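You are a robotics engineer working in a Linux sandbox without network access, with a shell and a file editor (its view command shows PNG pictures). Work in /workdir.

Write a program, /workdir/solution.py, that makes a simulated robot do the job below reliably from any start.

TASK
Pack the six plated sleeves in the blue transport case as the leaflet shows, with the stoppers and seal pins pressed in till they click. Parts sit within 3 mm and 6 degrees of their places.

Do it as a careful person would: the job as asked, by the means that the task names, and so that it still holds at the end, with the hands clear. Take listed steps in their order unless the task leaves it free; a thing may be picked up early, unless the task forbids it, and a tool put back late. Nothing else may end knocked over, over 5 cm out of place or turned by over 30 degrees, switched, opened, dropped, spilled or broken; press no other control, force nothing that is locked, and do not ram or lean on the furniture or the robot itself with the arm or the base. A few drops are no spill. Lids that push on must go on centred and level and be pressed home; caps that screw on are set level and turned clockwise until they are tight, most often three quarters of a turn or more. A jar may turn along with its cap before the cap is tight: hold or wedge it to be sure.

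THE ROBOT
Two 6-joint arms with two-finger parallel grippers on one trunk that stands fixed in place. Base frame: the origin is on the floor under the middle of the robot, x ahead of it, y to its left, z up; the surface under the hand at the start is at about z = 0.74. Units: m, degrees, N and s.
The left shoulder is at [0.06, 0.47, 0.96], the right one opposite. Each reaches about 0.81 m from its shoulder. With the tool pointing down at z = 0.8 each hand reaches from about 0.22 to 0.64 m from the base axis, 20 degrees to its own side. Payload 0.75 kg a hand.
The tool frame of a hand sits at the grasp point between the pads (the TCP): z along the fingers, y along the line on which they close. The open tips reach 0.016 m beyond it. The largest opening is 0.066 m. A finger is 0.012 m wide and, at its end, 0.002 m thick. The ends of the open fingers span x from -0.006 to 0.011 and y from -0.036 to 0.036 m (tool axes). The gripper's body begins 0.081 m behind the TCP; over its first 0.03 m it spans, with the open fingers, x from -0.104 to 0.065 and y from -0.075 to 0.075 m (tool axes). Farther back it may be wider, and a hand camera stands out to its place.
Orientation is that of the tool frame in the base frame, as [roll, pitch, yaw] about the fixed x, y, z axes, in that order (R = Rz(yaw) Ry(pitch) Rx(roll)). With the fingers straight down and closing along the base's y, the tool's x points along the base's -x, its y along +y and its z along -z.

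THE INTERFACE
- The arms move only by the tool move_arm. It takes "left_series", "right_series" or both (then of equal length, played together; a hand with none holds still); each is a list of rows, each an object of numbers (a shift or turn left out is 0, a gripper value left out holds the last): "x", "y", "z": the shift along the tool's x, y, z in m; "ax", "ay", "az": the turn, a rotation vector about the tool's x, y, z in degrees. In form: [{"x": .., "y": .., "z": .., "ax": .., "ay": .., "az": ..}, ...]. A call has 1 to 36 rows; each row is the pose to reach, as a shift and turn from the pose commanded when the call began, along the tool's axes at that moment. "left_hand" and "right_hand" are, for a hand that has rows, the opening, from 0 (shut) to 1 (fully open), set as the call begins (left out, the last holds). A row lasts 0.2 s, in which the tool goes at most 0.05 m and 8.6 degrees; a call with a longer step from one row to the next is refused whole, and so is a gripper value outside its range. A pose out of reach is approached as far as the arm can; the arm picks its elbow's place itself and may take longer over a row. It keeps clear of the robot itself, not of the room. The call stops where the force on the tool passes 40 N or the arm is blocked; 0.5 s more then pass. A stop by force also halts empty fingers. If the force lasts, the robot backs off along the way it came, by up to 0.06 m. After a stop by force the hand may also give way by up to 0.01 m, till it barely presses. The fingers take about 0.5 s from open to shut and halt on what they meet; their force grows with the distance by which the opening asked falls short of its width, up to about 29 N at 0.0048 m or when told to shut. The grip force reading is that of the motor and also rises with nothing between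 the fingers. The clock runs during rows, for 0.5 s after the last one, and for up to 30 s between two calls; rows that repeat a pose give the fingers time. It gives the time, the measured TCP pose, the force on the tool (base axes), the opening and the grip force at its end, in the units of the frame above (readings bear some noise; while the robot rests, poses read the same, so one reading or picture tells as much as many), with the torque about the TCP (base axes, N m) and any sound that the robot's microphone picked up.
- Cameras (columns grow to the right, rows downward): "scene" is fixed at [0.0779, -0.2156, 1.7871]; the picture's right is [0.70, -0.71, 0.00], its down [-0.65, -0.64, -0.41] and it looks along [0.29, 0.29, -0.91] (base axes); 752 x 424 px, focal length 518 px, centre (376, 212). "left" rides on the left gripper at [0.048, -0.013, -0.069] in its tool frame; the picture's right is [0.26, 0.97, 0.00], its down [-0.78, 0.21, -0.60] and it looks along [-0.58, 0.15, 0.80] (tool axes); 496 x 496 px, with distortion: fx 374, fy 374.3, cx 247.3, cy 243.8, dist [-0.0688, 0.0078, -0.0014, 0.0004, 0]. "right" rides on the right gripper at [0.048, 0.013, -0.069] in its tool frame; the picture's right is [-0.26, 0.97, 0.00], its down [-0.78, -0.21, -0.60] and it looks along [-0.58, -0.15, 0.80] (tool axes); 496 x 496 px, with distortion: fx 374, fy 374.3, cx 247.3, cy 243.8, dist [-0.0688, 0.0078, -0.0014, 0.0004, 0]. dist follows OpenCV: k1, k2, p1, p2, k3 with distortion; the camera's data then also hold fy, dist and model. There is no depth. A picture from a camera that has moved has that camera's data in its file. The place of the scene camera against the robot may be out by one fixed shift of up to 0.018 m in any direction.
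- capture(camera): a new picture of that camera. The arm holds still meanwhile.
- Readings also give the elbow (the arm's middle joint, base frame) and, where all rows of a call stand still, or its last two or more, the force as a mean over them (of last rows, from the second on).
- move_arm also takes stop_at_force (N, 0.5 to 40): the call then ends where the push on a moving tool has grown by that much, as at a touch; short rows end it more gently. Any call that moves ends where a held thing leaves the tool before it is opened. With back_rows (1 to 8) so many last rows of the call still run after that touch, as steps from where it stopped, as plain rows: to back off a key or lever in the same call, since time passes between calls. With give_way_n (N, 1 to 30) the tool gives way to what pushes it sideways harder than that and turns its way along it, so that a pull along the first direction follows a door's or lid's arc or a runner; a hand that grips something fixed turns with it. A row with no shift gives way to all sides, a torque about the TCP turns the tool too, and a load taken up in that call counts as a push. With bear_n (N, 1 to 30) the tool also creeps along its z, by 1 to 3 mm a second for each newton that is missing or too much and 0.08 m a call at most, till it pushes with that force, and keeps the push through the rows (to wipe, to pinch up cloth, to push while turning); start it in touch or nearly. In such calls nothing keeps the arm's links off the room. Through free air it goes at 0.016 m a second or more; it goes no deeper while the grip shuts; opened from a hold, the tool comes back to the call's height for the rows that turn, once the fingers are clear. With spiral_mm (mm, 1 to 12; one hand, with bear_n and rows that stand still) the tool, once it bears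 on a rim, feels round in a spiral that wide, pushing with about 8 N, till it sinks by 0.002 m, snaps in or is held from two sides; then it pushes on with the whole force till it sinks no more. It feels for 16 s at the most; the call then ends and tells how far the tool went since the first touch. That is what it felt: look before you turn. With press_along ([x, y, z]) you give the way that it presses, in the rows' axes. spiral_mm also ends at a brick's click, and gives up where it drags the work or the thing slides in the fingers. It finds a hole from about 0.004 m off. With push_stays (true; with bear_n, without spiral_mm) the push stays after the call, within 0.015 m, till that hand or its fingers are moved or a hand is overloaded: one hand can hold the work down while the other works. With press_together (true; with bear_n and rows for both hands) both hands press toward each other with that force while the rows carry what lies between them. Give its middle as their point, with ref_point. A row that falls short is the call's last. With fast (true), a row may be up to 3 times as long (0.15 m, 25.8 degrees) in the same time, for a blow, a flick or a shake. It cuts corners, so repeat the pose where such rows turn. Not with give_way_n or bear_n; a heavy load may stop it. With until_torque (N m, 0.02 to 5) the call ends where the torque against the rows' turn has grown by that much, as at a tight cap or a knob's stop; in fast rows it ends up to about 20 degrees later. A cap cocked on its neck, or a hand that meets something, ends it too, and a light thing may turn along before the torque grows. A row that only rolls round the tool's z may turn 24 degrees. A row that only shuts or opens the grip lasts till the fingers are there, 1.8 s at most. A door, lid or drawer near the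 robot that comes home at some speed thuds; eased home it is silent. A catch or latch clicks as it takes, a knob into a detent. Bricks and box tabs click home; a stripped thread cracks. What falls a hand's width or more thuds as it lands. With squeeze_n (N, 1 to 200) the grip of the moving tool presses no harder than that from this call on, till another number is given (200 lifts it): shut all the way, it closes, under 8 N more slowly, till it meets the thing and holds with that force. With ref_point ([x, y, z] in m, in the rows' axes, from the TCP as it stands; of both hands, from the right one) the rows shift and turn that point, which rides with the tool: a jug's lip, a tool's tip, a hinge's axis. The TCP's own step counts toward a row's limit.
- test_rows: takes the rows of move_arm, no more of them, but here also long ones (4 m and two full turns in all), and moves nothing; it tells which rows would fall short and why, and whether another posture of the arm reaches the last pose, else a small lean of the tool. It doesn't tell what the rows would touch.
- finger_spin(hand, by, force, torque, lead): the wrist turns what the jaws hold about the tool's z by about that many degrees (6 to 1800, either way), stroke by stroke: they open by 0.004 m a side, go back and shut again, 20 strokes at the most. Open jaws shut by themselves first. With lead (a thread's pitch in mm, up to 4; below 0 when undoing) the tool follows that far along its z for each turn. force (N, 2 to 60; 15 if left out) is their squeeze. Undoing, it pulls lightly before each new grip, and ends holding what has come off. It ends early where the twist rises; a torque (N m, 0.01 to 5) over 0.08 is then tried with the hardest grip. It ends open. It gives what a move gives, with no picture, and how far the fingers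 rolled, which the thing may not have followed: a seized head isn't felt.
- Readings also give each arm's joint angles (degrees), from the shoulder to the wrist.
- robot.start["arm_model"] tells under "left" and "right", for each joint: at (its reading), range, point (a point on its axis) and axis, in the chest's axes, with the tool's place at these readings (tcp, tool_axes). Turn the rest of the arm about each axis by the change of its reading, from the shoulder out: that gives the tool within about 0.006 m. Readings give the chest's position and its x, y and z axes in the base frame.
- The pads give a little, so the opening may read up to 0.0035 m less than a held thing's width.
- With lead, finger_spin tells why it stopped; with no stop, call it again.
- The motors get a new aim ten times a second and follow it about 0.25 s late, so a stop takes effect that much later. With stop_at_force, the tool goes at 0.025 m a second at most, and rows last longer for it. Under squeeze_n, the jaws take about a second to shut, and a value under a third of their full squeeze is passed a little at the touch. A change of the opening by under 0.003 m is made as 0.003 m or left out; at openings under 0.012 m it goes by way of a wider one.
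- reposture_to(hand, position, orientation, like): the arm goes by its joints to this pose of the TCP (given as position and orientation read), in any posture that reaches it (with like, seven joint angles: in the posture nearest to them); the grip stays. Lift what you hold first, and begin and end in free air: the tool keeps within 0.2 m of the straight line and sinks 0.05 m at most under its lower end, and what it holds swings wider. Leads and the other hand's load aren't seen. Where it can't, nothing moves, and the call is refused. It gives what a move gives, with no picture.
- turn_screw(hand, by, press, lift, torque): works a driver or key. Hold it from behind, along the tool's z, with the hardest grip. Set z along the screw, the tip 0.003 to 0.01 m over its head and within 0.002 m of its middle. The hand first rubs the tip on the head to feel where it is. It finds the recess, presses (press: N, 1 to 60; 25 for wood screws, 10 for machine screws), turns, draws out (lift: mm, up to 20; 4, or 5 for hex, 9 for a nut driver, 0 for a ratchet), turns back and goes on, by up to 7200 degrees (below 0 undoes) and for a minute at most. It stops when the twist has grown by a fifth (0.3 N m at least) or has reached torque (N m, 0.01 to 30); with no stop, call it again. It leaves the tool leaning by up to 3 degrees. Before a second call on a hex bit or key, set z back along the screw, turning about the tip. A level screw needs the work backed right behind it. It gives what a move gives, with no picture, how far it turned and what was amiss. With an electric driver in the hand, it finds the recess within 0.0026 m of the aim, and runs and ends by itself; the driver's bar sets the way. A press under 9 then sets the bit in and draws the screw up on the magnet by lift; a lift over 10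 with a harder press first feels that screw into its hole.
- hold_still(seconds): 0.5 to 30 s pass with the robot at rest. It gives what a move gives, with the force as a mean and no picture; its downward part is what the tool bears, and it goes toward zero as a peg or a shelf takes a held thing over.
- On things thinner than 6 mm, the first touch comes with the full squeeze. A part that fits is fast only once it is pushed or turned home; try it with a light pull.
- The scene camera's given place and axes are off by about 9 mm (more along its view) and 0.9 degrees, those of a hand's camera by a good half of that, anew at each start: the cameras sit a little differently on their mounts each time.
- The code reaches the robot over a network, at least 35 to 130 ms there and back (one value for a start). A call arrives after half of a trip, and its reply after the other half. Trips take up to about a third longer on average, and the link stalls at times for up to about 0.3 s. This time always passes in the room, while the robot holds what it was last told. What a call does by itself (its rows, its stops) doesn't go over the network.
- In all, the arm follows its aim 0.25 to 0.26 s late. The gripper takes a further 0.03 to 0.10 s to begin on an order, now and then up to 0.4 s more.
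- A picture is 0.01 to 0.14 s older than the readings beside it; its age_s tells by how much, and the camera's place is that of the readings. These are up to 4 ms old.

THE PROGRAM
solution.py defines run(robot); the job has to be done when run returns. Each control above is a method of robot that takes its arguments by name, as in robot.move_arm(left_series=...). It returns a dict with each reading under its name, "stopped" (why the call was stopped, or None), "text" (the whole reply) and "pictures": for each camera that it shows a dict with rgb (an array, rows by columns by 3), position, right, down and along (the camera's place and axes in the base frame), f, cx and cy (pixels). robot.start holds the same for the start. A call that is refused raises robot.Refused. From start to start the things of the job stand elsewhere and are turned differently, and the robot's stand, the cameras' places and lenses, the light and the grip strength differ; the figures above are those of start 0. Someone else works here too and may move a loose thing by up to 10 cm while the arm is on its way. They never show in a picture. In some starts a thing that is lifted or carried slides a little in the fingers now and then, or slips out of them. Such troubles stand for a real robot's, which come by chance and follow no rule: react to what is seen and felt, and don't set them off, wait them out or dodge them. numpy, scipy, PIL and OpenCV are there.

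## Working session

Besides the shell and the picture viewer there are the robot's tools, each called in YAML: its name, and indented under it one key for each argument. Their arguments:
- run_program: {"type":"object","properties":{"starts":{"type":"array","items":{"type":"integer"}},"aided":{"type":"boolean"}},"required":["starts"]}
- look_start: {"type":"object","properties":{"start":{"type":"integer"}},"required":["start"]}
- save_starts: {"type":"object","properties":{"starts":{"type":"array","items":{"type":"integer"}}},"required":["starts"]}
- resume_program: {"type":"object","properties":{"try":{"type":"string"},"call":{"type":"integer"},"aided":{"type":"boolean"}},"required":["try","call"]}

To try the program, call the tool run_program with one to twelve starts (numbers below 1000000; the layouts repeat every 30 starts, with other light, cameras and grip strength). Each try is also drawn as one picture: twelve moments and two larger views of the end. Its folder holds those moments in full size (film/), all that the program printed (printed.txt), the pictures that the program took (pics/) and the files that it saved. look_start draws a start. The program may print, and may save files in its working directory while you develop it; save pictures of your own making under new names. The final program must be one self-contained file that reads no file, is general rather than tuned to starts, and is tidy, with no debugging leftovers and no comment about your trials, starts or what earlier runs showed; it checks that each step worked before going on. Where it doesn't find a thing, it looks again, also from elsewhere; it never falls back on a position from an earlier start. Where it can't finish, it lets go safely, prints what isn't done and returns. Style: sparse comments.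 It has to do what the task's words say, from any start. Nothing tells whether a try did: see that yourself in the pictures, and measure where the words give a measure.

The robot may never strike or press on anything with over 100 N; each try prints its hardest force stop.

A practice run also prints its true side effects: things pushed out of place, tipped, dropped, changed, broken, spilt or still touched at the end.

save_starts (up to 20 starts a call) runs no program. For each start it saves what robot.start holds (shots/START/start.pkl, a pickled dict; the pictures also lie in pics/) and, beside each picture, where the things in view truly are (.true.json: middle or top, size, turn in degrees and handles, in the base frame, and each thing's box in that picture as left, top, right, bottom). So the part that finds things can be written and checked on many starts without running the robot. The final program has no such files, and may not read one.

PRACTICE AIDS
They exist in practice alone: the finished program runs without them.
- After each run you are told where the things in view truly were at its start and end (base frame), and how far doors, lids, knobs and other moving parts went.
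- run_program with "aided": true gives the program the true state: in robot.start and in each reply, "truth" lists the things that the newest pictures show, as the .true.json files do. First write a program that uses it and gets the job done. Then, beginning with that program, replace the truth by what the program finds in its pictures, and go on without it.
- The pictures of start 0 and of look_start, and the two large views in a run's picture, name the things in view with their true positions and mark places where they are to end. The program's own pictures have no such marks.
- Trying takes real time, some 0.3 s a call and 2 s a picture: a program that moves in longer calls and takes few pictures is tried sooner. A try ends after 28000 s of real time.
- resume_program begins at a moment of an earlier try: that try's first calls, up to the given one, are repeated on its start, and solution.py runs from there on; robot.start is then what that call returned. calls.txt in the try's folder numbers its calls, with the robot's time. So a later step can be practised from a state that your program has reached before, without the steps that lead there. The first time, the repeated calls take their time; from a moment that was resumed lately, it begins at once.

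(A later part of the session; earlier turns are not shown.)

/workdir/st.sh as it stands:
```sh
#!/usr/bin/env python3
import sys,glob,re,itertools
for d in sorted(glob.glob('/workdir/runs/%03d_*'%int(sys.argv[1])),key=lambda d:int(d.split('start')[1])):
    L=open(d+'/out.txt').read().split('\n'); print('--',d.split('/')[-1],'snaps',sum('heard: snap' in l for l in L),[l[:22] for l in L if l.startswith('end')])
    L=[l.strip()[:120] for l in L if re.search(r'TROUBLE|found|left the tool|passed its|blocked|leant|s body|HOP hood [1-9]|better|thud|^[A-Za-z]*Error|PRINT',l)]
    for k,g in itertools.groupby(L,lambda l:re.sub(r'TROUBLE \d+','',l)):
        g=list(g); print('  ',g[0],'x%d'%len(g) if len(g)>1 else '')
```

run_program:
  starts: [83,84,85,86,87,88,89,90]

```text
start 83: the program ran to its end; ended at 1783 s after 908 calls; force stops 0; side effects: none; picture: runs/039_start83/film.png
truly, at the start (base frame, m): transport case middle [0.471, -0.032, 0.76], turned -94.0 degrees; long divider middle [0.619, 0.223, 0.765], turned -101.0 degrees; short divider middle [0.55, 0.236, 0.765], turned -101.0 degrees; short divider middle [0.585, 0.23, 0.765], turned -101.0 degrees; plated sleeve middle [0.399, 0.396, 0.769], turned 18.0 degrees; plated sleeve middle [0.374, 0.157, 0.769], turned 4.0 degrees; plated sleeve middle [0.335, 0.407, 0.769], turned -115.0 degrees; plated sleeve middle [0.316, 0.198, 0.769], turned 15.0 degrees; plated sleeve middle [0.34, 0.296, 0.769], turned 140.0 degrees; plated sleeve middle [0.405, 0.255, 0.769], turned 151.0 degrees; clear hood middle [0.568, -0.365, 0.784], turned 77.0 degrees; green stopper middle [0.582, -0.137, 0.753], turned -130.0 degrees; green stopper middle [0.581, 0.057, 0.753], turned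 7.0 degrees; green stopper middle [0.368, -0.164, 0.753], turned -164.0 degrees; green stopper middle [0.559, -0.205, 0.753], turned 118.0 degrees; green stopper middle [0.298, -0.097, 0.753], turned -40.0 degrees
truly, at the end (base frame, m): transport case middle [0.436, 0.059, 0.76], turned -89.0 degrees; long divider middle [0.436, 0.059, 0.761], turned -89.0 degrees; short divider middle [0.436, 0.081, 0.761], turned 1.0 degrees; short divider middle [0.437, 0.036, 0.761], turned 1.0 degrees; plated sleeve middle [0.459, 0.059, 0.773], turned -16.0 degrees; plated sleeve middle [0.414, 0.058, 0.773], turned -10.0 degrees; plated sleeve middle [0.459, 0.014, 0.773], turned 169.0 degrees; plated sleeve middle [0.414, 0.013, 0.773], turned 8.0 degrees; plated sleeve middle [0.412, 0.103, 0.773], turned 121.0 degrees; plated sleeve middle [0.458, 0.105, 0.773], turned 144.0 degrees; clear hood middle [0.437, 0.059, 0.804], turned 91.0 degrees; green stopper middle [0.459, 0.014, 0.805], turned -108.0 degrees; green stopper middle [0.458, 0.105, 0.805], turned 18.0 degrees; green stopper middle [0.414, 0.058, 0.805], turned -56.0 degrees; green stopper middle [0.414, 0.013, 0.805], turned 147.0 degrees; green stopper middle [0.459, 0.059, 0.805], turned -1.0 degrees
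The case is packed and sealed.

start 84: the program ran to its end; ended at 1684 s after 879 calls; force stops 0; side effects: none; picture: runs/039_start84/film.png
truly, at the start (base frame, m): transport case middle [0.521, 0.015, 0.76], turned -180.0 degrees; long divider middle [0.607, 0.171, 0.765], turned -87.0 degrees; short divider middle [0.537, 0.167, 0.765], turned -87.0 degrees; short divider middle [0.572, 0.169, 0.765], turned -87.0 degrees; plated sleeve middle [0.338, 0.201, 0.769], turned -49.0 degrees; plated sleeve middle [0.319, 0.379, 0.769], turned -172.0 degrees; plated sleeve middle [0.439, 0.325, 0.769], turned 5.0 degrees; plated sleeve middle [0.368, 0.066, 0.769], turned -5.0 degrees; plated sleeve middle [0.351, 0.139, 0.769], turned -70.0 degrees; plated sleeve middle [0.47, 0.226, 0.769], turned -143.0 degrees; clear hood middle [0.558, -0.329, 0.784], turned -110.0 degrees; green stopper middle [0.3, 0.059, 0.753], turned -89.0 degrees; green stopper middle [0.375, -0.319, 0.753], turned 114.0 degrees; green stopper middle [0.43, -0.282, 0.753], turned -97.0 degrees; green stopper middle [0.331, -0.205, 0.753], turned 28.0 degrees; green stopper middle [0.562, -0.166, 0.753], turned 18.0 degrees
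truly, at the end (base frame, m): transport case middle [0.447, 0.084, 0.76], turned 106.0 degrees; long divider middle [0.447, 0.084, 0.761], turned -74.0 degrees; short divider middle [0.441, 0.106, 0.761], turned 16.0 degrees; short divider middle [0.453, 0.063, 0.761], turned 16.0 degrees; plated sleeve middle [0.414, 0.122, 0.773], turned -51.0 degrees; plated sleeve middle [0.481, 0.047, 0.773], turned 134.0 degrees; plated sleeve middle [0.468, 0.091, 0.773], turned -4.0 degrees; plated sleeve middle [0.438, 0.035, 0.773], turned -18.0 degrees; plated sleeve middle [0.456, 0.134, 0.773], turned -49.0 degrees; plated sleeve middle [0.425, 0.079, 0.773], turned -154.0 degrees; clear hood middle [0.447, 0.085, 0.804], turned -74.0 degrees; green stopper middle [0.414, 0.122, 0.805], turned -86.0 degrees; green stopper middle [0.456, 0.134, 0.805], turned 153.0 degrees; green stopper middle [0.481, 0.047, 0.805], turned 32.0 degrees; green stopper middle [0.468, 0.091, 0.805], turned 163.0 degrees; green stopper middle [0.425, 0.079, 0.805], turned 65.0 degrees
The case is packed and sealed.

start 85: the program ran to its end; ended at 1837 s after 976 calls; force stops 0; side effects: none; picture: runs/039_start85/film.png
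truly, at the start (base frame, m): transport case middle [0.5, 0.13, 0.76], turned -90.0 degrees; long divider middle [0.557, 0.414, 0.765], turned -71.0 degrees; short divider middle [0.491, 0.391, 0.765], turned -71.0 degrees; short divider middle [0.524, 0.403, 0.765], turned -71.0 degrees; plated sleeve middle [0.399, 0.262, 0.769], turned 153.0 degrees; plated sleeve middle [0.383, 0.43, 0.769], turned -157.0 degrees; plated sleeve middle [0.636, 0.531, 0.769], turned 59.0 degrees; plated sleeve middle [0.616, -0.038, 0.769], turned -55.0 degrees; plated sleeve middle [0.715, 0.415, 0.769], turned 77.0 degrees; plated sleeve middle [0.625, 0.235, 0.769], turned -36.0 degrees; clear hood middle [0.567, -0.219, 0.784], turned 100.0 degrees; green stopper middle [0.395, 0.045, 0.753], turned 32.0 degrees; green stopper middle [0.29, -0.054, 0.753], turned 24.0 degrees; green stopper middle [0.427, -0.045, 0.753], turned -116.0 degrees; green stopper middle [0.601, 0.074, 0.753], turned 46.0 degrees; green stopper middle [0.454, -0.106, 0.753], turned -12.0 degrees
truly, at the end (base frame, m): transport case middle [0.504, 0.128, 0.76], turned -90.0 degrees; long divider middle [0.504, 0.128, 0.761], turned -90.0 degrees; short divider middle [0.504, 0.15, 0.761], turned 1.0 degrees; short divider middle [0.504, 0.105, 0.761], turned 0.0 degrees; plated sleeve middle [0.482, 0.128, 0.773], turned 139.0 degrees; plated sleeve middle [0.482, 0.171, 0.773], turned 175.0 degrees; plated sleeve middle [0.527, 0.172, 0.773], turned 24.0 degrees; plated sleeve middle [0.527, 0.128, 0.773], turned -28.0 degrees; plated sleeve middle [0.482, 0.082, 0.773], turned 25.0 degrees; plated sleeve middle [0.527, 0.083, 0.773], turned -52.0 degrees; clear hood middle [0.505, 0.128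, 0.804], turned 90.0 degrees; green stopper middle [0.482, 0.171, 0.805], turned 50.0 degrees; green stopper middle [0.482, 0.128, 0.805], turned 78.0 degrees; green stopper middle [0.527, 0.083, 0.805], turned -96.0 degrees; green stopper middle [0.527, 0.128, 0.805], turned 65.0 degrees; green stopper middle [0.482, 0.082, 0.805], turned 71.0 degrees
The case is packed and sealed.

start 86: the program ran to its end; ended at 1834 s after 931 calls; force stops 0; side effects: none; picture: runs/039_start86/film.png
truly, at the start (base frame, m): transport case middle [0.513, 0.13, 0.76], turned -89.0 degrees; long divider middle [0.569, 0.335, 0.765], turned -93.0 degrees; short divider middle [0.499, 0.339, 0.765], turned -93.0 degrees; short divider middle [0.534, 0.337, 0.765], turned -93.0 degrees; plated sleeve middle [0.38, -0.049, 0.769], turned 125.0 degrees; plated sleeve middle [0.432, 0.294, 0.769], turned -27.0 degrees; plated sleeve middle [0.381, 0.361, 0.769], turned 125.0 degrees; plated sleeve middle [0.328, 0.457, 0.769], turned 45.0 degrees; plated sleeve middle [0.323, 0.367, 0.769], turned 4.0 degrees; plated sleeve middle [0.342, 0.271, 0.769], turned -98.0 degrees; clear hood middle [0.53, -0.211, 0.784], turned -158.0 degrees; green stopper middle [0.37, -0.111, 0.753], turned -18.0 degrees; green stopper middle [0.404, 0.197, 0.753], turned -68.0 degrees; green stopper middle [0.626, -0.003, 0.753], turned 159.0 degrees; green stopper middle [0.631, 0.177, 0.753], turned 167.0 degrees; green stopper middle [0.641, -0.058, 0.753], turned -174.0 degrees
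truly, at the end (base frame, m): transport case middle [0.519, 0.127, 0.76], turned -89.0 degrees; long divider middle [0.519, 0.127, 0.761], turned -89.0 degrees; short divider middle [0.519, 0.104, 0.761], turned 1.0 degrees; short divider middle [0.519, 0.149, 0.761], turned 1.0 degrees; plated sleeve middle [0.497, 0.126, 0.773], turned -47.0 degrees; plated sleeve middle [0.541, 0.172, 0.773], turned 120.0 degrees; plated sleeve middle [0.498, 0.08, 0.773], turned 29.0 degrees; plated sleeve middle [0.496, 0.171, 0.773], turned -101.0 degrees; clear hood middle [0.519, 0.126, 0.804], turned 91.0 degrees; green stopper middle [0.496, 0.171, 0.805], turned -71.0 degrees; green stopper middle [0.498, 0.08, 0.805], turned 153.0 degrees; green stopper middle [0.541, 0.172, 0.805], turned -163.0 degrees; green stopper middle [0.497, 0.126, 0.805], turned 105.0 degrees; seal pin middle [0.517, 0.224, 0.766], turned 93.0 degrees; divider rack middle [0.534, 0.337, 0.749], turned -93.0 degrees; pin block middle [0.35, 0.13, 0.75], turned -90.0 degrees
The case is packed and sealed.

start 87: the program ran to its end; ended at 1673 s after 890 calls; force stops 0; side effects: none; picture: runs/039_start87/film.png
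truly, at the start (base frame, m): transport case middle [0.524, 0.015, 0.76], turned -5.0 degrees; long divider middle [0.618, 0.344, 0.765], turned -106.0 degrees; short divider middle [0.551, 0.364, 0.765], turned -106.0 degrees; short divider middle [0.584, 0.354, 0.765], turned -106.0 degrees; plated sleeve middle [0.275, 0.272, 0.769], turned -114.0 degrees; plated sleeve middle [0.468, 0.365, 0.769], turned -37.0 degrees; plated sleeve middle [0.322, 0.188, 0.769], turned -25.0 degrees; plated sleeve middle [0.572, 0.174, 0.769], turned -134.0 degrees; plated sleeve middle [0.488, 0.204, 0.769], turned 52.0 degrees; plated sleeve middle [0.371, 0.413, 0.769], turned 154.0 degrees; clear hood middle [0.612, -0.223, 0.784], turned -95.0 degrees; green stopper middle [0.386, -0.14, 0.753], turned -87.0 degrees; green stopper middle [0.347, -0.227, 0.753], turned 123.0 degrees; green stopper middle [0.277, -0.027, 0.753], turned -31.0 degrees; green stopper middle [0.336, -0.006, 0.753], turned -103.0 degrees; green stopper middle [0.295, 0.108, 0.753], turned 69.0 degrees
truly, at the end (base frame, m): transport case middle [0.434, 0.099, 0.76], turned -74.0 degrees; long divider middle [0.434, 0.099, 0.761], turned 106.0 degrees; short divider middle [0.427, 0.121, 0.761], turned -164.0 degrees; short divider middle [0.44, 0.078, 0.761], turned -164.0 degrees; plated sleeve middle [0.456, 0.107, 0.773], turned -120.0 degrees; plated sleeve middle [0.399, 0.136, 0.773], turned -69.0 degrees; plated sleeve middle [0.413, 0.093, 0.773], turned -25.0 degrees; plated sleeve middle [0.467, 0.062, 0.773], turned 155.0 degrees; plated sleeve middle [0.424, 0.049, 0.773], turned 24.0 degrees; plated sleeve middle [0.442, 0.15, 0.773], turned 137.0 degrees; clear hood middle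 [0.434, 0.1, 0.804], turned -74.0 degrees; green stopper middle [0.467, 0.062, 0.805], turned -175.0 degrees; green stopper middle [0.442, 0.15, 0.805], turned 162.0 degrees; green stopper middle [0.456, 0.107, 0.805], turned 49.0 degrees; green stopper middle [0.413, 0.093, 0.805], turned -91.0 degrees; green stopper middle [0.399, 0.136, 0.805], turned 58.0 degrees
The case is packed and sealed.

start 88: the program ran to its end; ended at 1759 s after 906 calls; force stops 0; side effects: none; picture: runs/039_start88/film.png
truly, at the start (base frame, m): transport case middle [0.5, -0.22, 0.76], turned -90.0 degrees; long divider middle [0.61, 0.052, 0.765], turned -86.0 degrees; short divider middle [0.54, 0.047, 0.765], turned -86.0 degrees; short divider middle [0.575, 0.049, 0.765], turned -86.0 degrees; plated sleeve middle [0.634, -0.241, 0.769], turned -148.0 degrees; plated sleeve middle [0.413, 0.029, 0.769], turned 132.0 degrees; plated sleeve middle [0.329, -0.101, 0.769], turned 125.0 degrees; plated sleeve middle [0.592, -0.097, 0.769], turned -115.0 degrees; plated sleeve middle [0.365, 0.13, 0.769], turned -48.0 degrees; plated sleeve middle [0.325, 0.214, 0.769], turned -7.0 degrees; clear hood middle [0.486, -0.519, 0.784], turned -58.0 degrees; green stopper middle [0.64, -0.36, 0.753], turned -141.0 degrees; green stopper middle [0.378, -0.296, 0.753], turned -3.0 degrees; green stopper middle [0.309, -0.595, 0.753], turned -15.0 degrees; green stopper middle [0.271, -0.282, 0.753], turned -169.0 degrees; green stopper middle [0.33, -0.445, 0.753], turned -68.0 degrees
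truly, at the end (base frame, m): transport case middle [0.4, -0.005, 0.76], turned -90.0 degrees; long divider middle [0.4, -0.005, 0.761], turned -90.0 degrees; short divider middle [0.4, 0.017, 0.761], turned 0.0 degrees; short divider middle [0.4, -0.028, 0.761], turned 0.0 degrees; plated sleeve middle [0.422, -0.05, 0.773], turned -154.0 degrees; plated sleeve middle [0.377, 0.039, 0.773], turned 134.0 degrees; plated sleeve middle [0.378, -0.049, 0.773], turned 125.0 degrees; plated sleeve middle [0.422, -0.006, 0.773], turned -63.0 degrees; plated sleeve middle [0.378, -0.006, 0.773], turned -56.0 degrees; plated sleeve middle [0.422, 0.039, 0.773], turned -3.0 degrees; clear hood middle [0.4, -0.004, 0.804], turned 90.0 degrees; green stopper middle [0.422, -0.05, 0.805], turned -102.0 degrees; green stopper middle [0.378, -0.049, 0.805], turned -10.0 degrees; green stopper middle [0.422, 0.039, 0.805], turned -39.0 degrees; green stopper middle [0.377, 0.039, 0.805], turned 118.0 degrees; green stopper middle [0.422, -0.006, 0.805], turned -102.0 degrees
The case is packed and sealed.

start 89: the program ran to its end; ended at 2031 s after 1058 calls; force stops 0; side effects: none; picture: runs/039_start89/film.png
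truly, at the start (base frame, m): transport case middle [0.513, -0.146, 0.76], turned -91.0 degrees; long divider middle [0.6, 0.112, 0.765], turned -88.0 degrees; short divider middle [0.53, 0.11, 0.765], turned -88.0 degrees; short divider middle [0.565, 0.111, 0.765], turned -88.0 degrees; plated sleeve middle [0.533, 0.292, 0.769], turned -129.0 degrees; plated sleeve middle [0.372, -0.025, 0.769], turned -2.0 degrees; plated sleeve middle [0.443, 0.299, 0.769], turned 175.0 degrees; plated sleeve middle [0.358, 0.033, 0.769], turned 68.0 degrees; plated sleeve middle [0.424, 0.07, 0.769], turned -79.0 degrees; plated sleeve middle [0.33, 0.176, 0.769], turned 153.0 degrees; clear hood middle [0.514, -0.461, 0.784], turned -3.0 degrees; green stopper middle [0.441, -0.303, 0.753], turned 179.0 degrees; green stopper middle [0.307, -0.36, 0.753], turned 172.0 degrees; green stopper middle [0.273, -0.265, 0.753], turned 132.0 degrees; green stopper middle [0.6, -0.272, 0.753], turned 101.0 degrees; green stopper middle [0.506, -0.312, 0.753], turned 180.0 degrees
truly, at the end (base frame, m): transport case middle [0.448, 0.179, 0.76], turned -120.0 degrees; long divider middle [0.448, 0.179, 0.761], turned -120.0 degrees; short divider middle [0.459, 0.199, 0.761], turned -29.0 degrees; short divider middle [0.437, 0.16, 0.761], turned -30.0 degrees; plated sleeve middle [0.467, 0.169, 0.773], turned -135.0 degrees; plated sleeve middle [0.445, 0.129, 0.773], turned 59.0 degrees; plated sleeve middle [0.405, 0.151, 0.773], turned 136.0 degrees; plated sleeve middle [0.49, 0.207, 0.773], turned 43.0 degrees; plated sleeve middle [0.451, 0.23, 0.773], turned -70.0 degrees; plated sleeve middle [0.429, 0.19, 0.773], turned 170.0 degrees; clear hood middle [0.448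, 0.18, 0.804], turned 60.0 degrees; green stopper middle [0.49, 0.207, 0.805], turned -117.0 degrees; green stopper middle [0.429, 0.19, 0.805], turned -134.0 degrees; green stopper middle [0.467, 0.169, 0.805], turned -158.0 degrees; green stopper middle [0.405, 0.151, 0.805], turned 84.0 degrees; green stopper middle [0.451, 0.23, 0.805], turned -90.0 degrees
The case is packed and sealed.

start 90: the program ran to its end; ended at 1776 s after 925 calls; force stops 0; side effects: none; picture: runs/039_start90/film.png
truly, at the start (base frame, m): transport case middle [0.47, 0.047, 0.76], turned -92.0 degrees; long divider middle [0.62, 0.336, 0.765], turned -99.0 degrees; short divider middle [0.551, 0.347, 0.765], turned -99.0 degrees; short divider middle [0.585, 0.341, 0.765], turned -99.0 degrees; plated sleeve middle [0.382, 0.3, 0.769], turned -156.0 degrees; plated sleeve middle [0.447, 0.339, 0.769], turned 55.0 degrees; plated sleeve middle [0.456, 0.237, 0.769], turned 55.0 degrees; plated sleeve middle [0.308, 0.28, 0.769], turned -2.0 degrees; plated sleeve middle [0.637, 0.192, 0.769], turned -14.0 degrees; plated sleeve middle [0.317, 0.364, 0.769], turned -62.0 degrees; clear hood middle [0.359, -0.275, 0.784], turned -105.0 degrees; green stopper middle [0.36, 0.178, 0.753], turned -108.0 degrees; green stopper middle [0.261, 0.119, 0.753], turned -68.0 degrees; green stopper middle [0.281, 0.058, 0.753], turned -131.0 degrees; green stopper middle [0.297, -0.08, 0.753], turned 102.0 degrees; green stopper middle [0.483, -0.173, 0.753], turned -141.0 degrees
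truly, at the end (base frame, m): transport case middle [0.44, 0.098, 0.76], turned -90.0 degrees; long divider middle [0.44, 0.098, 0.761], turned -90.0 degrees; short divider middle [0.439, 0.121, 0.761], turned 0.0 degrees; short divider middle [0.44, 0.076, 0.761], turned 0.0 degrees; plated sleeve middle [0.417, 0.099, 0.773], turned -127.0 degrees; plated sleeve middle [0.462, 0.144, 0.773], turned 31.0 degrees; plated sleeve middle [0.418, 0.053, 0.773], turned 29.0 degrees; plated sleeve middle [0.462, 0.099, 0.773], turned -7.0 degrees; plated sleeve middle [0.462, 0.053, 0.773], turned -108.0 degrees; plated sleeve middle [0.417, 0.143, 0.773], turned -92.0 degrees; clear hood middle [0.44, 0.099, 0.804], turned 90.0 degrees; green stopper middle [0.417, 0.143, 0.805], turned -108.0 degrees; green stopper middle [0.417, 0.099, 0.805], turned -113.0 degrees; green stopper middle [0.462, 0.144, 0.805], turned -137.0 degrees; green stopper middle [0.418, 0.053, 0.805], turned 144.0 degrees; green stopper middle [0.462, 0.099, 0.805], turned 154.0 degrees
The case is packed and sealed.
```

```bash
cd /workdir; ./st.sh 39; grep -h AUDIT runs/039*/out.txt | tr '\n' ' '; cat ends.py; python3 ends.py 39 && echo ok
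```

```text
-- 039_start83 snaps 8 ['end real 2331 cpu 57 [']
   better rack 0.027 165 12 2.361613573872919 0 
   better [0.43 0.06] 90.0 [] 8.820944623555132 
   PRINT The case is packed and sealed. 
-- 039_start84 snaps 8 ['end real 2406 cpu 59 [']
   better [0.45 0.08] 105.00000000000001 [] 12.067599187432505 
   PRINT The case is packed and sealed. 
-- 039_start85 snaps 8 ['end real 2450 cpu 64 [']
   [call 270] stopped in row 6 (left hand): the held thing left the tool; the commanded pose is now the measured one [] 
   TROUBLE 270 the sleeve slipped from the hand 
   TROUBLE 349 lost sight of the sleeve 
   [call 448] stopped in row 5 (right hand): the held thing left the tool; the commanded pose is now the measured one [] 
   TROUBLE 448 the sleeve slipped from the hand 
   PRINT The case is packed and sealed. 
-- 039_start86 snaps 8 ['end real 2481 cpu 103 ']
   better [0.52 0.13] 90.64541123990878 ['stopper'] 8.297871580322816 
   TROUBLE 548 lost sight of the stopper 
   PRINT The case is packed and sealed. 
-- 039_start87 snaps 8 ['end real 2360 cpu 59 [']
   better [0.43 0.1 ] 105.00000000000001 [] 9.021986191743183 
   PRINT The case is packed and sealed. 
-- 039_start88 snaps 8 ['end real 2393 cpu 52 [']
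   better rack 0.027 150 12 3.285442431525235 0 
   better [ 0.4 -0. ] 90.0 ['sleeve'] 17.17477641008899 
   PRINT The case is packed and sealed. 
-- 039_start89 snaps 8 ['end real 2854 cpu 73 [']
   better [0.45 0.18] 59.99999999999999 [] 16.128805451708214 
   TROUBLE 127 lost sight of the case 
   better [0.45 0.18] 59.99999999999999 [] 16.128805451708214 
   PRINT The case is packed and sealed. 
-- 039_start90 snaps 8 ['end real 2358 cpu 64 [']
   better [0.47 0.05] 88.18671363239869 ['seal pin'] 11.790642564393888 
   TROUBLE 131 the seal pin sits askew in the hand 
   better [0.43 0.1 ] 90.0 [] 9.216377646658533 
   TROUBLE 501 lost sight of the stopper 
   PRINT The case is packed and sealed. 
  AUDIT [np.float64(0.3), np.float64(1.6), np.float64(1.2), np.float64(0.2), np.float64(1.7), np.float64(1.1)]   AUDIT [np.float64(0.6), np.float64(0.3), np.float64(1.2), np.float64(0.2), np.float64(0.7), np.float64(1.1)]   AUDIT [np.float64(1.8), np.float64(0.4), np.float64(1.5), np.float64(0.7), np.float64(2.3), np.float64(0.3)]   AUDIT [np.float64(0.4), np.float64(0.4), np.float64(0.4), np.float64(0.7), np.float64(0.6), np.float64(0.3)]   AUDIT [np.float64(0.3), np.float64(0.4), np.float64(0.2), np.float64(1.6), np.float64(0.7), np.float64(0.5)]   AUDIT [np.float64(0.3), np.float64(1.9), np.float64(0.2), np.float64(1.3), np.float64(0.7), np.float64(0.5)]   AUDIT [np.float64(0.3), np.float64(1.3), np.float64(0.2), np.float64(1.3), np.float64(0.7), np.float64(0.5)]   AUDIT [np.float64(1.1), np.float64(2.4), np.float64(0.7), np.float64(1.4), np.float64(0.6), np.float64(0.6)]   AUDIT [np.float64(1.1), np.float64(0.8), np.float64(0.7), np.float64(1.4), np.float64(0.6), np.float64(0.6)]   AUDIT [np.float64(1.8), np.float64(0.7), np.float64(1.3), np.float64(0.9), np.float64(1.0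), np.float64(2.2)]   AUDIT [np.float64(0.7), np.float64(0.7), np.float64(1.3), np.float64(0.9), np.float64(1.0), np.float64(1.4)]   AUDIT [np.float64(1.2), np.float64(1.3), np.float64(1.4), np.float64(0.8), np.float64(1.6), np.float64(0.7)]   AUDIT [np.float64(1.2), np.float64(1.3), np.float64(0.3), np.float64(0.8), np.float64(0.2), np.float64(0.7)]   AUDIT [np.float64(2.8), np.float64(0.8), np.float64(0.7), np.float64(0.3), np.float64(3.2), np.float64(1.0)]   AUDIT [np.float64(0.4), np.float64(0.8), np.float64(0.7), np.float64(1.1), np.float64(1.2), np.float64(1.0)]   AUDIT [np.float64(0.4), np.float64(1.3), np.float64(1.0), np.float64(0.6), np.float64(0.8), np.float64(1.8)]   AUDIT [np.float64(0.4), np.float64(1.3), np.float64(1.0), np.float64(0.6), np.float64(0.8), np.float64(0.5)] import sys,glob,cv2,numpy as np
# last hand pictures + last film frame of each try in a run
rows=[]
for d in sorted(glob.glob('runs/%03d_start*'%int(sys.argv[1]))):
    im=cv2.imread(sorted(glob.glob(d+'/film/*.png'))[-1])
    b,g,r=[im[...,k].astype(float) for k in range(3)]
    red=(r>1.9*g)&(r>1.9*b)&(r>90); red[:,:int(im.shape[1]*.3)]=0
    green=(g>1.15*r)&(g>1.02*b)&(g>60); green[:,:int(im.shape[1]*.33)]=0
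    ys,xs=np.nonzero(green); x,y=(int(np.median(xs)),int(np.median(ys))) if len(xs) else (im.shape[1]//2,im.shape[0]//2)
    h=int(im.shape[1]*.1); c=np.pad(im,((h,h),(h,h),(0,0)))[y:y+2*h,x:x+2*h]
    c=cv2.resize(c,(320,320),interpolation=cv2.INTER_CUBIC); cv2.putText(c,d.split('_')[-1],(4,16),0,.55,(255,255,255),2); rows.append(c)
while len(rows)%4: rows.append(rows[0]*0)
cv2.imwrite('v/a.png',np.vstack([np.hstack(rows[i:i+4]) for i in range(0,len(rows),4)]))
ok
```

View /workdir/v/a.png

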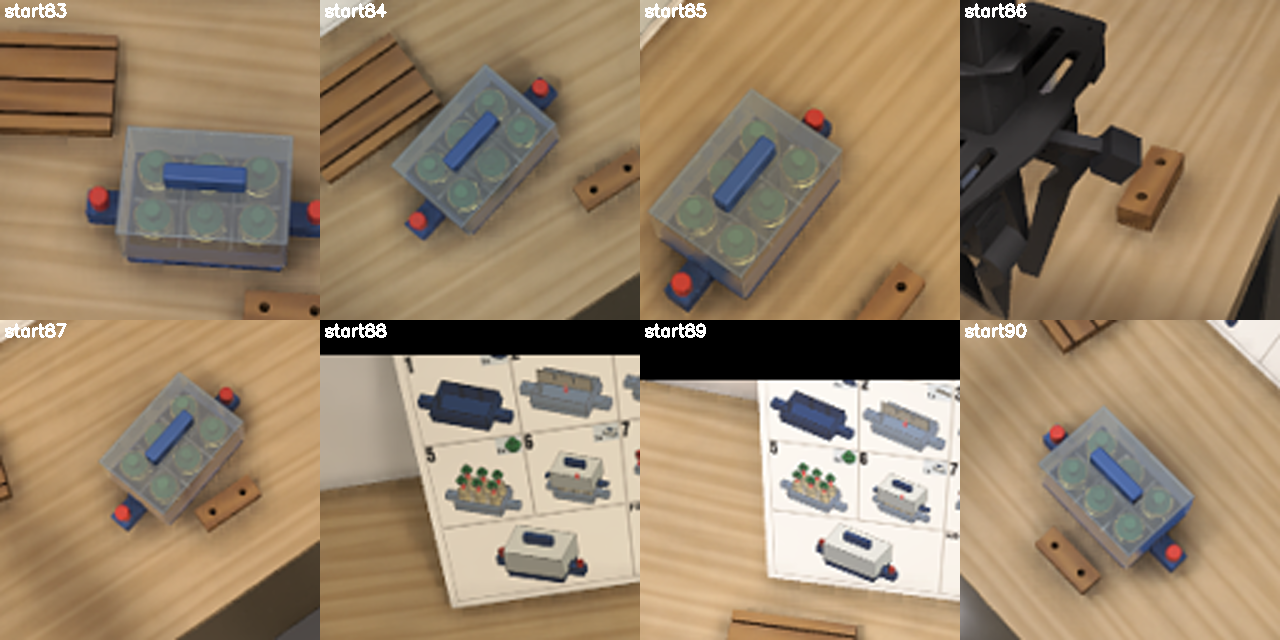

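View /workdir/runs/039_start89/film.png

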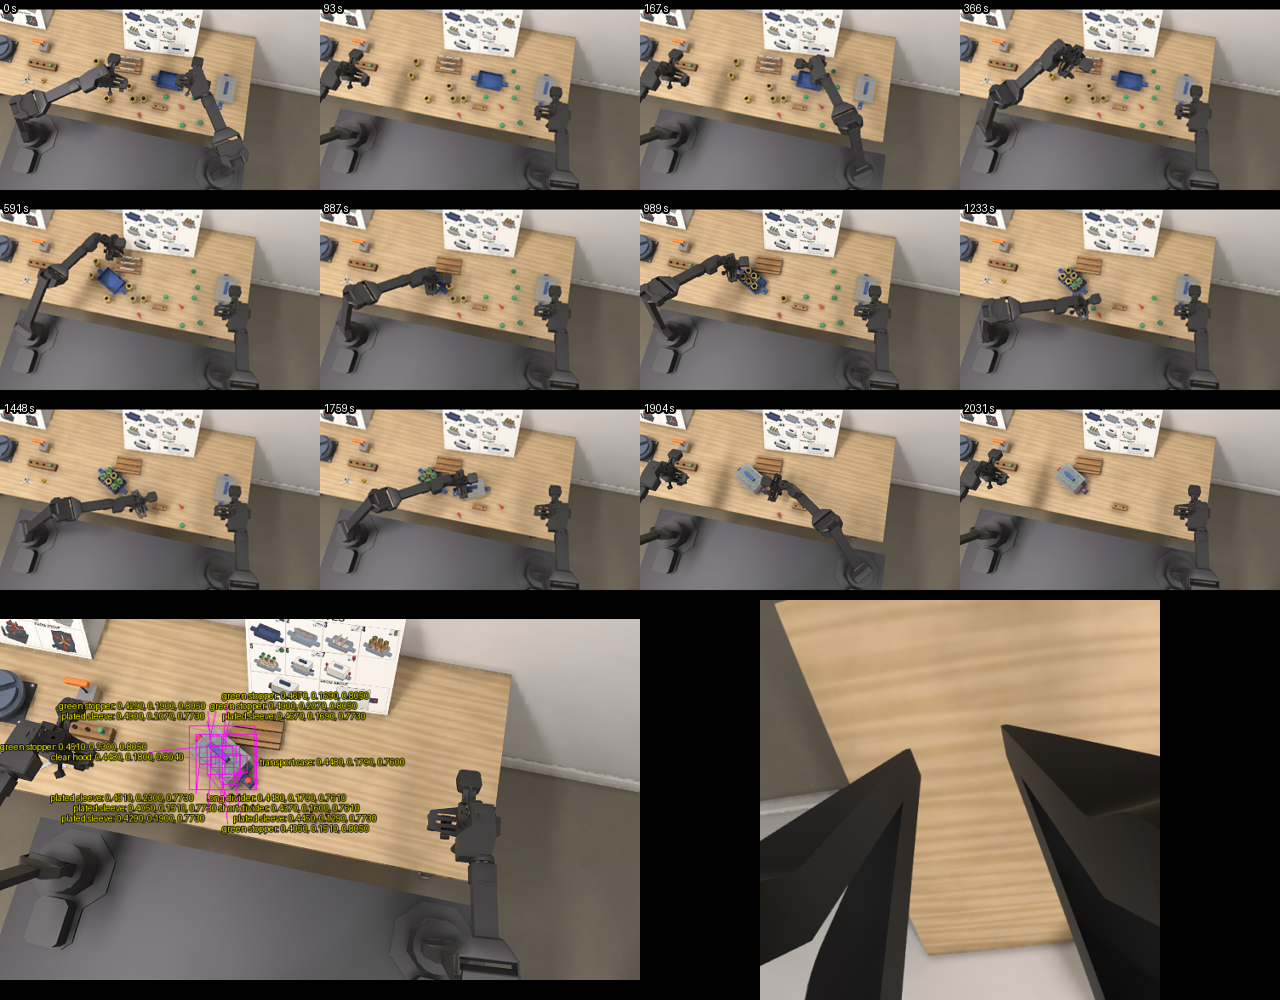

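```bash
cd /workdir && cat src/a_geom.py; sed -n 1,94p src/b_arm.py; sed -n 240,260p src/b_arm.py; cat src/c_shapes.py src/e_space.py
```

```text
"""Packs the plated sleeves into the transport case, step by step as the leaflet shows."""
import functools
import heapq

import cv2
import numpy as np
from scipy.optimize import least_squares
from scipy.spatial import ConvexHull
from scipy.spatial.transform import Rotation

TABLE = 0.74
MM = 0.001
norm = np.linalg.norm


class Trouble(Exception):
    """A step could not be done."""


class Stuck(Trouble):
    """No grasp leads on from how things stand."""


class Missing(Trouble):
    """A search of the whole table was in vain."""


class Lost(Trouble):
    """A part is not where it was thought to be."""

    def __init__(self, part, dropped=False):
        super().__init__(f'the {part.shape.name} slipped from the hand' if dropped else f'lost sight of the {part.shape.name}')
        self.part, self.dropped = part, dropped


# ---------------------------------------------------------------- geometry

def pose(R=np.eye(3), p=(0, 0, 0)):
    R, p = np.asarray(R, float), np.asarray(p, float)
    T = np.zeros(np.broadcast_shapes(R.shape[:-2], p.shape[:-1]) + (4, 4))
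    T[..., :3, :3], T[..., :3, 3], T[..., 3, 3] = R, p, 1
    return T


def shift(x=0, y=0, z=0):
    return pose(p=np.stack(np.broadcast_arrays(x, y, z), -1))


def turn(axis, degrees):
    a = np.radians(degrees)
    i, j = {'x': (1, 2), 'y': (2, 0), 'z': (0, 1)}[axis]
    T = np.tile(np.eye(4), np.shape(a) + (1, 1))
    T[..., i, i] = T[..., j, j] = np.cos(a)
    T[..., j, i], T[..., i, j] = np.sin(a), -np.sin(a)
    return T


def inv(T):
    R = np.swapaxes(T[..., :3, :3], -1, -2)
    return pose(R, -(R @ T[..., :3, 3:])[..., 0])


def apply(T, X):
    X = np.asarray(X, float)
    if X.ndim == 1:
        return T[..., :3, :3] @ X + T[..., :3, 3]
    return X @ np.swapaxes(T[..., :3, :3], -1, -2) + T[..., None, :3, 3]


def twist(x):
    x = np.asarray(x, float)
    return pose(Rotation.from_rotvec(x[..., 3:]).as_matrix(), x[..., :3])


def untwist(T):
    return np.concatenate([T[..., :3, 3], Rotation.from_matrix(T[..., :3, :3]).as_rotvec()], -1)


def adjoint(T):
    A = np.kron(np.eye(2), T[:3, :3])
    A[:3, 3:] = np.cross(T[:3, 3], T[:3, :3].T).T
    return A


def spread(mm, degrees):
    """Covariance of a pose from its standard deviations."""
    return np.diag(np.r_[np.broadcast_to(mm, 3) * MM, np.radians(np.broadcast_to(degrees, 3))] ** 2)


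def about(point, degrees):
    """A turn round the vertical through a point."""
    return pose(p=point) @ turn('z', degrees) @ pose(p=-np.asarray(point))


def on_table(x, y, yaw=0, z=0):
    return shift(x, y, TABLE + z) @ turn('z', yaw)


def yaw_of(T):
    return np.degrees(np.arctan2(T[..., 1, 0], T[..., 0, 0]))


def lean_of(T):
    return np.degrees(np.arccos(np.clip(T[..., 2, 2], -1, 1)))


def wrap(degrees, period=360):
    return (degrees + period / 2) % period - period / 2


def grid(*axes):
    return [a.ravel() for a in np.meshgrid(*axes, indexing='ij')]


def aim(azimuth, tilt):
    """Tool pointing down, then swung by tilt towards azimuth, its camera behind."""
    return turn('z', azimuth) @ turn('y', 180 - np.asarray(tilt, float))


# ---------------------------------------------------------------- arms

LIMITS = np.array([[-170, 170], [-60, 70], [20, 160], [-105, 105], [7, 122], [-170, 170]], float)
STIFFNESS = np.array([1.5, 4.0, 4.0, 0.86, 1.6, 0.4])
FRICTION = np.array([0.11, 0.69, 0.28, 0.07, 0.07, 0.03])
OPENING, SHUT, STRETCHED = 0.066, 0.0008, 50


class Arm:
    """Kinematics, calibration and friction-compensated motion of one arm."""

    def __init__(self, robot, side):
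        self.robot, self.side = robot, side
        self.sign = 1 if side == 'left' else -1
        model = robot.start['arm_model'][side]
        points = np.array(model['point'])
        self.shoulder = points[1] + robot.start['chest position']
        upper = points[3] - points[1]
        self.upper = norm(upper)
        self.crank = np.degrees(np.arctan2(norm(upper[:2]), upper[2])) - model['at'][1]
        self.fore, self.hand = norm(points[5] - points[3]), norm(points[5] - model['tcp'])
        self.note(robot.start)
        self.mount = inv(self.fk(self.q)) @ camera_pose(robot.start['pictures'][side])
        self.calibrate(np.zeros(21))
        self.lag = np.array([-FRICTION, FRICTION])
        self.load, self.grasp, self.choice = None, None, None
        self.woods, self.parked, self.snaps = [], False, 0
        self.command, self.in_step = self.q + self.droop(self.q), False

    def calibrate(self, x):
        self.calibration, self.offset, self.flex = x, x[:6], x[18:]
        self.flange = twist(x[6:12])
        self.base = shift(*self.shoulder) @ twist(x[12:18]) @ shift(*-self.shoulder)

    def frames(self, q):
        q = np.moveaxis(np.asarray(q, float), -1, 0)
        f1 = shift(*self.shoulder) @ turn('z', q[0])
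        f2 = f1 @ turn('y', q[1] + self.crank)
        f3 = f2 @ shift(z=self.upper) @ turn('y', q[2] - self.crank - 90)
        f4 = f3 @ shift(self.fore) @ turn('x', q[3])
        f5 = f4 @ turn('y', q[4])
        return f1, f2, f3, f4, f5, f5 @ turn('x', q[5]) @ shift(self.hand) @ turn('y', 90)

    def fk(self, q):
        return self.frames(q)[5]

    def ik(self, T):
        w = T[..., :3, 3] - self.hand * T[..., :3, 2] - self.shoulder
        r, d = norm(w[..., :2], axis=-1), norm(w, axis=-1)
        a, b = self.upper, self.fore
        bend = np.arccos(np.clip((d * d - a * a - b * b) / (2 * a * b), -1, 1))
        rise = np.arctan2(r, w[..., 2]) - np.arctan2(b * np.sin(bend), a + b * np.cos(bend))
        q1, q2, q3 = np.degrees([np.arctan2(w[..., 1], w[..., 0]), rise, bend])
        q2, q3 = q2 - self.crank, q3 + self.crank
        W = inv(turn('z', q1) @ turn('y', q2 + q3 - 90)) @ T @ turn('y', -90)
        wrist = np.degrees([np.arctan2(W[..., 1, 0], -W[..., 2, 0]), np.arccos(np.clip(W[..., 0, 0], -1, 1)),
                            np.arctan2(W[..., 0, 1], W[..., 0, 2])])
        return np.stack([q1, q2, q3, *wrist], -1)

    def sag(self, q):
        error = np.zeros(np.shape(q)) + self.offset
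        pitch = np.radians(np.cumsum(np.asarray(q)[..., [1, 2, 4]], -1))
        error[..., [1, 2, 4]] += self.flex * (np.sin(pitch) - [0.5, 0.9, 0.2])
        return error

    def tool(self, q=None):
        q = self.q if q is None else q
        return self.base @ self.fk(q + self.sag(q)) @ self.flange

    def joints(self, T):
        q = self.ik(inv(self.base) @ T @ inv(self.flange))
        return q - self.sag(q - self.offset)

    def climb(self, T, heights):
        """Joint angles up from a pose, drawn towards the shoulder where the arm would stretch too far."""
        T, full = shift(z=heights) @ T, self.upper + self.fore
        wrist = T[:, :3, 3] - self.hand * T[:, :3, 2] - self.shoulder
        span = np.clip(norm(wrist[0]), 0.955 * full, 0.996 * full)
        excess = np.maximum(1 - np.sqrt(np.maximum(span ** 2 - wrist[:, 2] ** 2, 0)) / norm(wrist[:, :2], axis=1), 0)
        return np.clip(self.joints(shift(-wrist[:, 0] * excess, -wrist[:, 1] * excess) @ T), *LIMITS.T)

    def jacobian(self, q, point):
        """Motion of a point of the tool, in m and rad per rad."""
        frames = self.frames(q)
        axes = np.array([f[:3, k] for f, k in zip(frames, (2, 1, 1, 0, 1, 2))])
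        at = apply(frames[5], point)
        return np.vstack([np.cross(axes, at - np.array([f[:3, 3] for f in frames])).T, axes.T])

    @staticmethod
    def slack(q):
        return np.minimum(q - LIMITS[:, 0], LIMITS[:, 1] - q).min(-1)

    def headroom(self, T):
def folded(path, elbow):
    """A path that goes on to bend a stretched arm; shoulder and elbow never turn against each other, as their friction would read as a blow."""
    bend = elbow - path[-1, 2]
    for way in ([0, -0.67, 0, 0, 0.67, 0], [0, 0.15, 1, 0, -1.15, 0]) if bend > 2 else ():
        path = np.vstack([path, path[-1] + np.outer(ease(int(bend / 2.5) + 1), way) * bend])
    return np.clip(path, *LIMITS.T)


def ease(n):
    """n or a few more fractions that rise gently from 0 to 1."""
    if n < 3:
        return np.arange(1, n + 1) / n
    speed = np.cumsum(np.r_[0.35, 0.7, np.ones(n - 1), 0.7, 0.35, 0.12])
    return speed / speed[-1]


def camera_pose(picture):
    axes = np.array([picture['right'], picture['down'], picture['along']]).T
    return pose(Rotation.from_matrix(axes).as_matrix(), picture['position'])



# ---------------------------------------------------------------- shapes (given in mm)

def box(x, y, z):
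    """Corners of a box; a single number is a half-width."""
    return np.array(grid(*[(-a, a) if np.isscalar(a) else a for a in (x, y, z)]), float).T


def lathe(*profile, sides=40):
    a = (np.arange(sides) + 0.5) * 2 * np.pi / sides
    return np.vstack([np.c_[r * np.cos(a), r * np.sin(a), np.full(sides, z)] for r, z in profile])


def rounded(x, y, z, radius):
    ball = lathe(*[(radius * np.cos(a), radius * np.sin(a)) for a in np.radians((-75, -45, -15, 15, 45, 75))], sides=12)
    return np.where(ball > 0, [x, y, z[1]], [-x, -y, z[0]]) + ball - radius * np.sign(ball)


def mirrored(solid, axis):
    return [solid, solid * np.where(np.arange(3) == axis, -1, 1)]


class Shape:
    """Convex solids: those that show the shape's colour, and plain ones that only hide and collide."""

    def __init__(self, name, colour, solids, plain=(), weight=0):
        self.name, self.colour, self.weight = name, colour, weight
        self.solids, self.plain = [s * MM for s in solids], [s * MM for s in plain]
        self.planes = [np.unique(ConvexHull(s).equations.round(6), axis=0) for s in self.solids + self.plain]
        self.corners = np.vstack(self.solids + self.plain)
        self.centre = (self.corners.min(0) + self.corners.max(0)) / 2
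        self.radius = norm(self.corners - self.centre, axis=1).max()
        self.rests, self.falls, self.perches = [], [], []


class Part:
    """A thing at a place: on its own in the base frame, or packed and then in the frame of its holder."""

    patches, failures, merit, makeshift = None, 0, 0, None

    def __init__(self, shape, place, holder=None):
        self.shape, self.place, self.holder = shape, place, holder

    @property
    def grips(self):
        return self.makeshift or GRIPS[self.shape]

    @property
    def pose(self):
        return self.holder.pose @ self.place if self.holder else self.place

    @pose.setter
    def pose(self, where):
        self.place = inv(self.holder.pose) @ where if self.holder else where

    @property
    def centre(self):
        return apply(self.pose, self.shape.centre)

    @property
    def fallen(self):
        return all(abs(lean_of(self.pose) - lean_of(rest)) > 30 for rest in self.shape.rests[:1])


def finger_solids(width):
    blade = np.vstack([box((-1.4, 8.8), (0, 1.7), (16,)), box((-21.3, 20.7), (5.7, 26.2), (-40.5,))])
    knuckle = lathe((9.5, 7), (9.5, 26), sides=20)[:, [0, 2, 1]] + [19.5, 0, -51]
    root = box((-26, 22), (6.5, 27), (-62, -41))
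    return [s for solid in (blade, knuckle, root) for s in mirrored(solid * MM + [0, width * 0.505, 0], 1)]


CASE = Shape('case', 'blue', [
    box(68.7, 46.2, (0, 3)),
    *mirrored(np.vstack([box((66, 69), 44.6, (0, 34.8)), box((66, 67.15), 44.5, (40,))]), 0),
    *mirrored(np.vstack([box(66.9, (43.5, 46.4), (0, 34.8)), box(66.9, (43.5, 44.5), (40,))]), 1),
    *mirrored(box((66, 68.7), 46.2, (0, 20)), 0),
    *mirrored(box((68, 73), 46.45, (16.7, 19.7)), 0), *mirrored(box(69, (46, 50.6), (16.7, 19.7)), 1),
    *mirrored(box((68, 109), 11.6, (0, 20)), 0)], weight=2)
LONG = Shape('long divider', 'white', [
    *mirrored(np.vstack([box((24.5, 65.5), 1.5, (0, 31)), box((26.4, 65.5), 1.5, (34,))]), 0),
    np.vstack([box(20.5, 1.5, (0, 31)), box(18.6, 1.5, (34,))]), box(65.5, 1.5, (0, 17))])
SHORT = Shape('short divider', 'white', [
    *mirrored(np.vstack([box((2, 43), 1.5, (3, 34)), box((3.9, 43), 1.5, (0,))]), 0), box(43, 1.5, (17, 34))])
SLEEVE = Shape('sleeve', 'gold', [lathe((16.3, 0), (17.05, 0.7), (17.05, 57.4), (16.4, 58))], weight=1.4)
BORE = Shape('bore', 'dark', [lathe((11, 56.9), (11, 57))])
STOPPER = Shape('stopper', 'green', [lathe((9.7, 0), (10.3, 2), (10.3, 10.5)), lathe((15.05, 10.5), (15.05, 11.6)),
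                                     lathe((6.7, 11.6), (6.7, 25.3), (6, 26))])
HOOD = Shape('hood', 'blue', [rounded(35, 8, (64, 88), 3), *mirrored(box((73, 109.3), 11.6, (0, 3.7)), 0),
                              *mirrored(box((73, 75), 11.6, (0, 18)), 0)], [box(73.2, 50.3, (0, 64.5))], weight=1.6)
CLOSED = Shape('case', 'blue', [s / MM for s in CASE.solids] + [s / MM + [0, 0, 20] for s in HOOD.solids], [HOOD.plain[0] / MM + [0, 0, 20]])
PIN = Shape('seal pin', 'red', [lathe((8.95, 15), (8.95, 31.4), (7, 33.1), sides=12), lathe((2.2, 0), (3.9, 1.8), (3.9, 15))])
RACK = Shape('rack', 'brown', [box(75.1, 50.1, (0, 18))])
BLOCK = Shape('pin block', 'brown', [box(40, 15, (0, 20))])
LEAFLET = Shape('leaflet', 'white', [np.vstack([box((0, 130), 210, (0,)), box((115, 130), 210, (265,))])])

DIVIDERS = LONG, SHORT
SMALL = SLEEVE, STOPPER, PIN
ORDER = LONG, SHORT, SLEEVE, STOPPER, HOOD, PIN


def resting(shape, *turns, yaws=(0,)):
    """Poses in which a shape stands on z = 0."""
    return [turn('z', yaw) @ shift(z=-apply(T, shape.corners)[:, 2].min()) @ T for T in turns for yaw in yaws]


UPRIGHT, ON_SIDE, UPSIDE_DOWN = turn('y', (0, 90, 180))
for kind in (CASE, CLOSED, HOOD, RACK, BLOCK):
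    kind.rests = resting(kind, UPRIGHT, yaws=range(0, 180, 10))
SLEEVE.rests, SLEEVE.falls = resting(SLEEVE, UPRIGHT), resting(SLEEVE, ON_SIDE, yaws=range(0, 360, 20))
SLEEVE.perches = [shift(z=z) @ rest for z in (0, 0.02, 0.038) for rest in resting(SLEEVE, *turn('y', (25, 48, 70, 90)), yaws=range(0, 360, 30))]
STOPPER.rests, STOPPER.falls = resting(STOPPER, UPRIGHT), resting(STOPPER, *turn('y', (62, 121.4)), yaws=range(0, 360, 30))
PIN.rests, PIN.falls = resting(PIN, ON_SIDE, yaws=range(0, 360, 20)), resting(PIN, UPSIDE_DOWN)


# ---------------------------------------------------------------- free space

MARGINS = np.array([1.5, 4, 8, 15]) * MM
CELL, ORIGIN, CELLS = 0.0015, np.array([0.0, -0.8]), (660, 1070)


def wire(solid, step):
    """Points along the edges of a solid with eight corners, ordered as box gives them."""
    pairs = [(i, i | bit) for i in range(8) for bit in (1, 2, 4) if not i & bit]
    return np.vstack([np.linspace(solid[i], solid[j], int(norm(solid[i] - solid[j]) / step) + 2) for i, j in pairs])


BLADE = wire(np.vstack([box((-1.6, 9), (0, 1.9), (16,)), box((-22, 21), (5.7, 26.2), (-41,))]), 4.5) * MM
KNUCKLE = wire(box((-27, 31), (6, 28), (-62, -43)), 15) * MM
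BODY = np.vstack([wire(box((-37, 41), 77, (-98, -68)), 20), wire(box((41, 66), 25, (-100, -70)), 25),
                  wire(box((-120, -37), 26, (-150, -92)), 28), wire(box(28, 28, (-230, -100)), 45)]) * MM


def hand_points(width):
    finger = np.vstack([BLADE, KNUCKLE]) + [0, width / 2, 0]
    return np.vstack(mirrored(finger, 1)), BODY


@functools.cache
def skin(shape, step=0.008):
    """Points that outline a shape closely enough for collision and sight tests."""
    points = []
    for solid in shape.solids + shape.plain:
        low, high = solid.min(0), solid.max(0)
        inside = np.array(grid(*[np.linspace(a, b, int((b - a) / 0.02) + 3)[1:-1] for a, b in zip(low[:2], high)], low[2:3])).T
        points += [wire(solid, step) if len(solid) == 8 else solid, inside]
    points = np.vstack(points)
    return points[np.unique(np.round(points / step * 1.5), axis=0, return_index=True)[1]]


class Terrain:
    """Height maps of the parts, grown by each of the margins, and a map of where things may be set down."""

    def __init__(self, parts, top=None):
        self.top = top
        self.maps = np.full((len(MARGINS),) + CELLS, TABLE + 0.0012, np.float32)
        for part in parts:
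            if part.patches is None or not np.array_equal(part.patches[0], part.pose):
                part.patches = part.pose.copy(), list(self.patches(part))
            for window, heights in part.patches[1]:
                self.maps[window] = np.maximum(self.maps[window], heights)

    @staticmethod
    def patches(part):
        for solid, planes in zip(part.shape.solids + part.shape.plain, part.shape.planes):
            corners, planes = apply(part.pose, solid), planes @ inv(part.pose)
            low, high = (np.clip((c[:2] - ORIGIN) / CELL, 0, CELLS).astype(int)
                         for c in (corners.min(0) - 0.022, corners.max(0) + 0.022))
            x, y = (ORIGIN[k] + CELL * np.arange(low[k], high[k], dtype=np.float32) for k in (0, 1))
            top = np.zeros((len(MARGINS), len(x), len(y)), np.float32) + corners[:, 2].max() + MARGINS[:, None, None]
            bottom = np.zeros_like(top)
            for a, b, c, d in planes:
                z = (MARGINS[:, None, None] - a * x[:, None] - b * y - d) / (c if abs(c) > 1e-4 else 1e-4)
                top, bottom = (np.minimum(top, z), bottom) if c > -1e-4 else (top, np.maximum(bottom, z))
            yield np.s_[:, low[0]:high[0], low[1]:high[1]], np.where(top > bottom, top, 0)

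    def room(self, poses, points):
        """For each pose, how many of the margins its points keep."""
        rooms, points = np.zeros(len(poses), int), np.c_[points, np.ones(len(points))].T.astype(np.float32)
        for k in range(0, len(poses), 200):
            x, y, z = (shift(*-ORIGIN) @ poses[k:k + 200])[:, :3].astype(np.float32).swapaxes(0, 1) @ points
            i, j = (np.clip(c / CELL + 0.5, 0, n - 1).astype(int) for c, n in zip((x, y), CELLS))
            rooms[k:k + 200] = (z > self.maps.reshape(len(MARGINS), -1).take(i * CELLS[1] + j, 1)).all(-1).sum(0)
        return rooms

    def bears(self, poses, points):
        cells = np.round((apply(poses, points) - GROUND[0, 0])[..., :2] / 0.004).astype(int)
        i, j = np.moveaxis(np.clip(cells, 0, np.array(self.top.shape) - 1), -1, 0)
        return self.top[i, j].all(-1)

    def hand_room(self, poses, width):
        fingers, body = hand_points(width)
        room = self.room(poses, body)
        room = np.where(room > 2, room, 0)
        room[room > 0] = np.minimum(room[room > 0], self.room(poses[room > 0], fingers))
        return room
```

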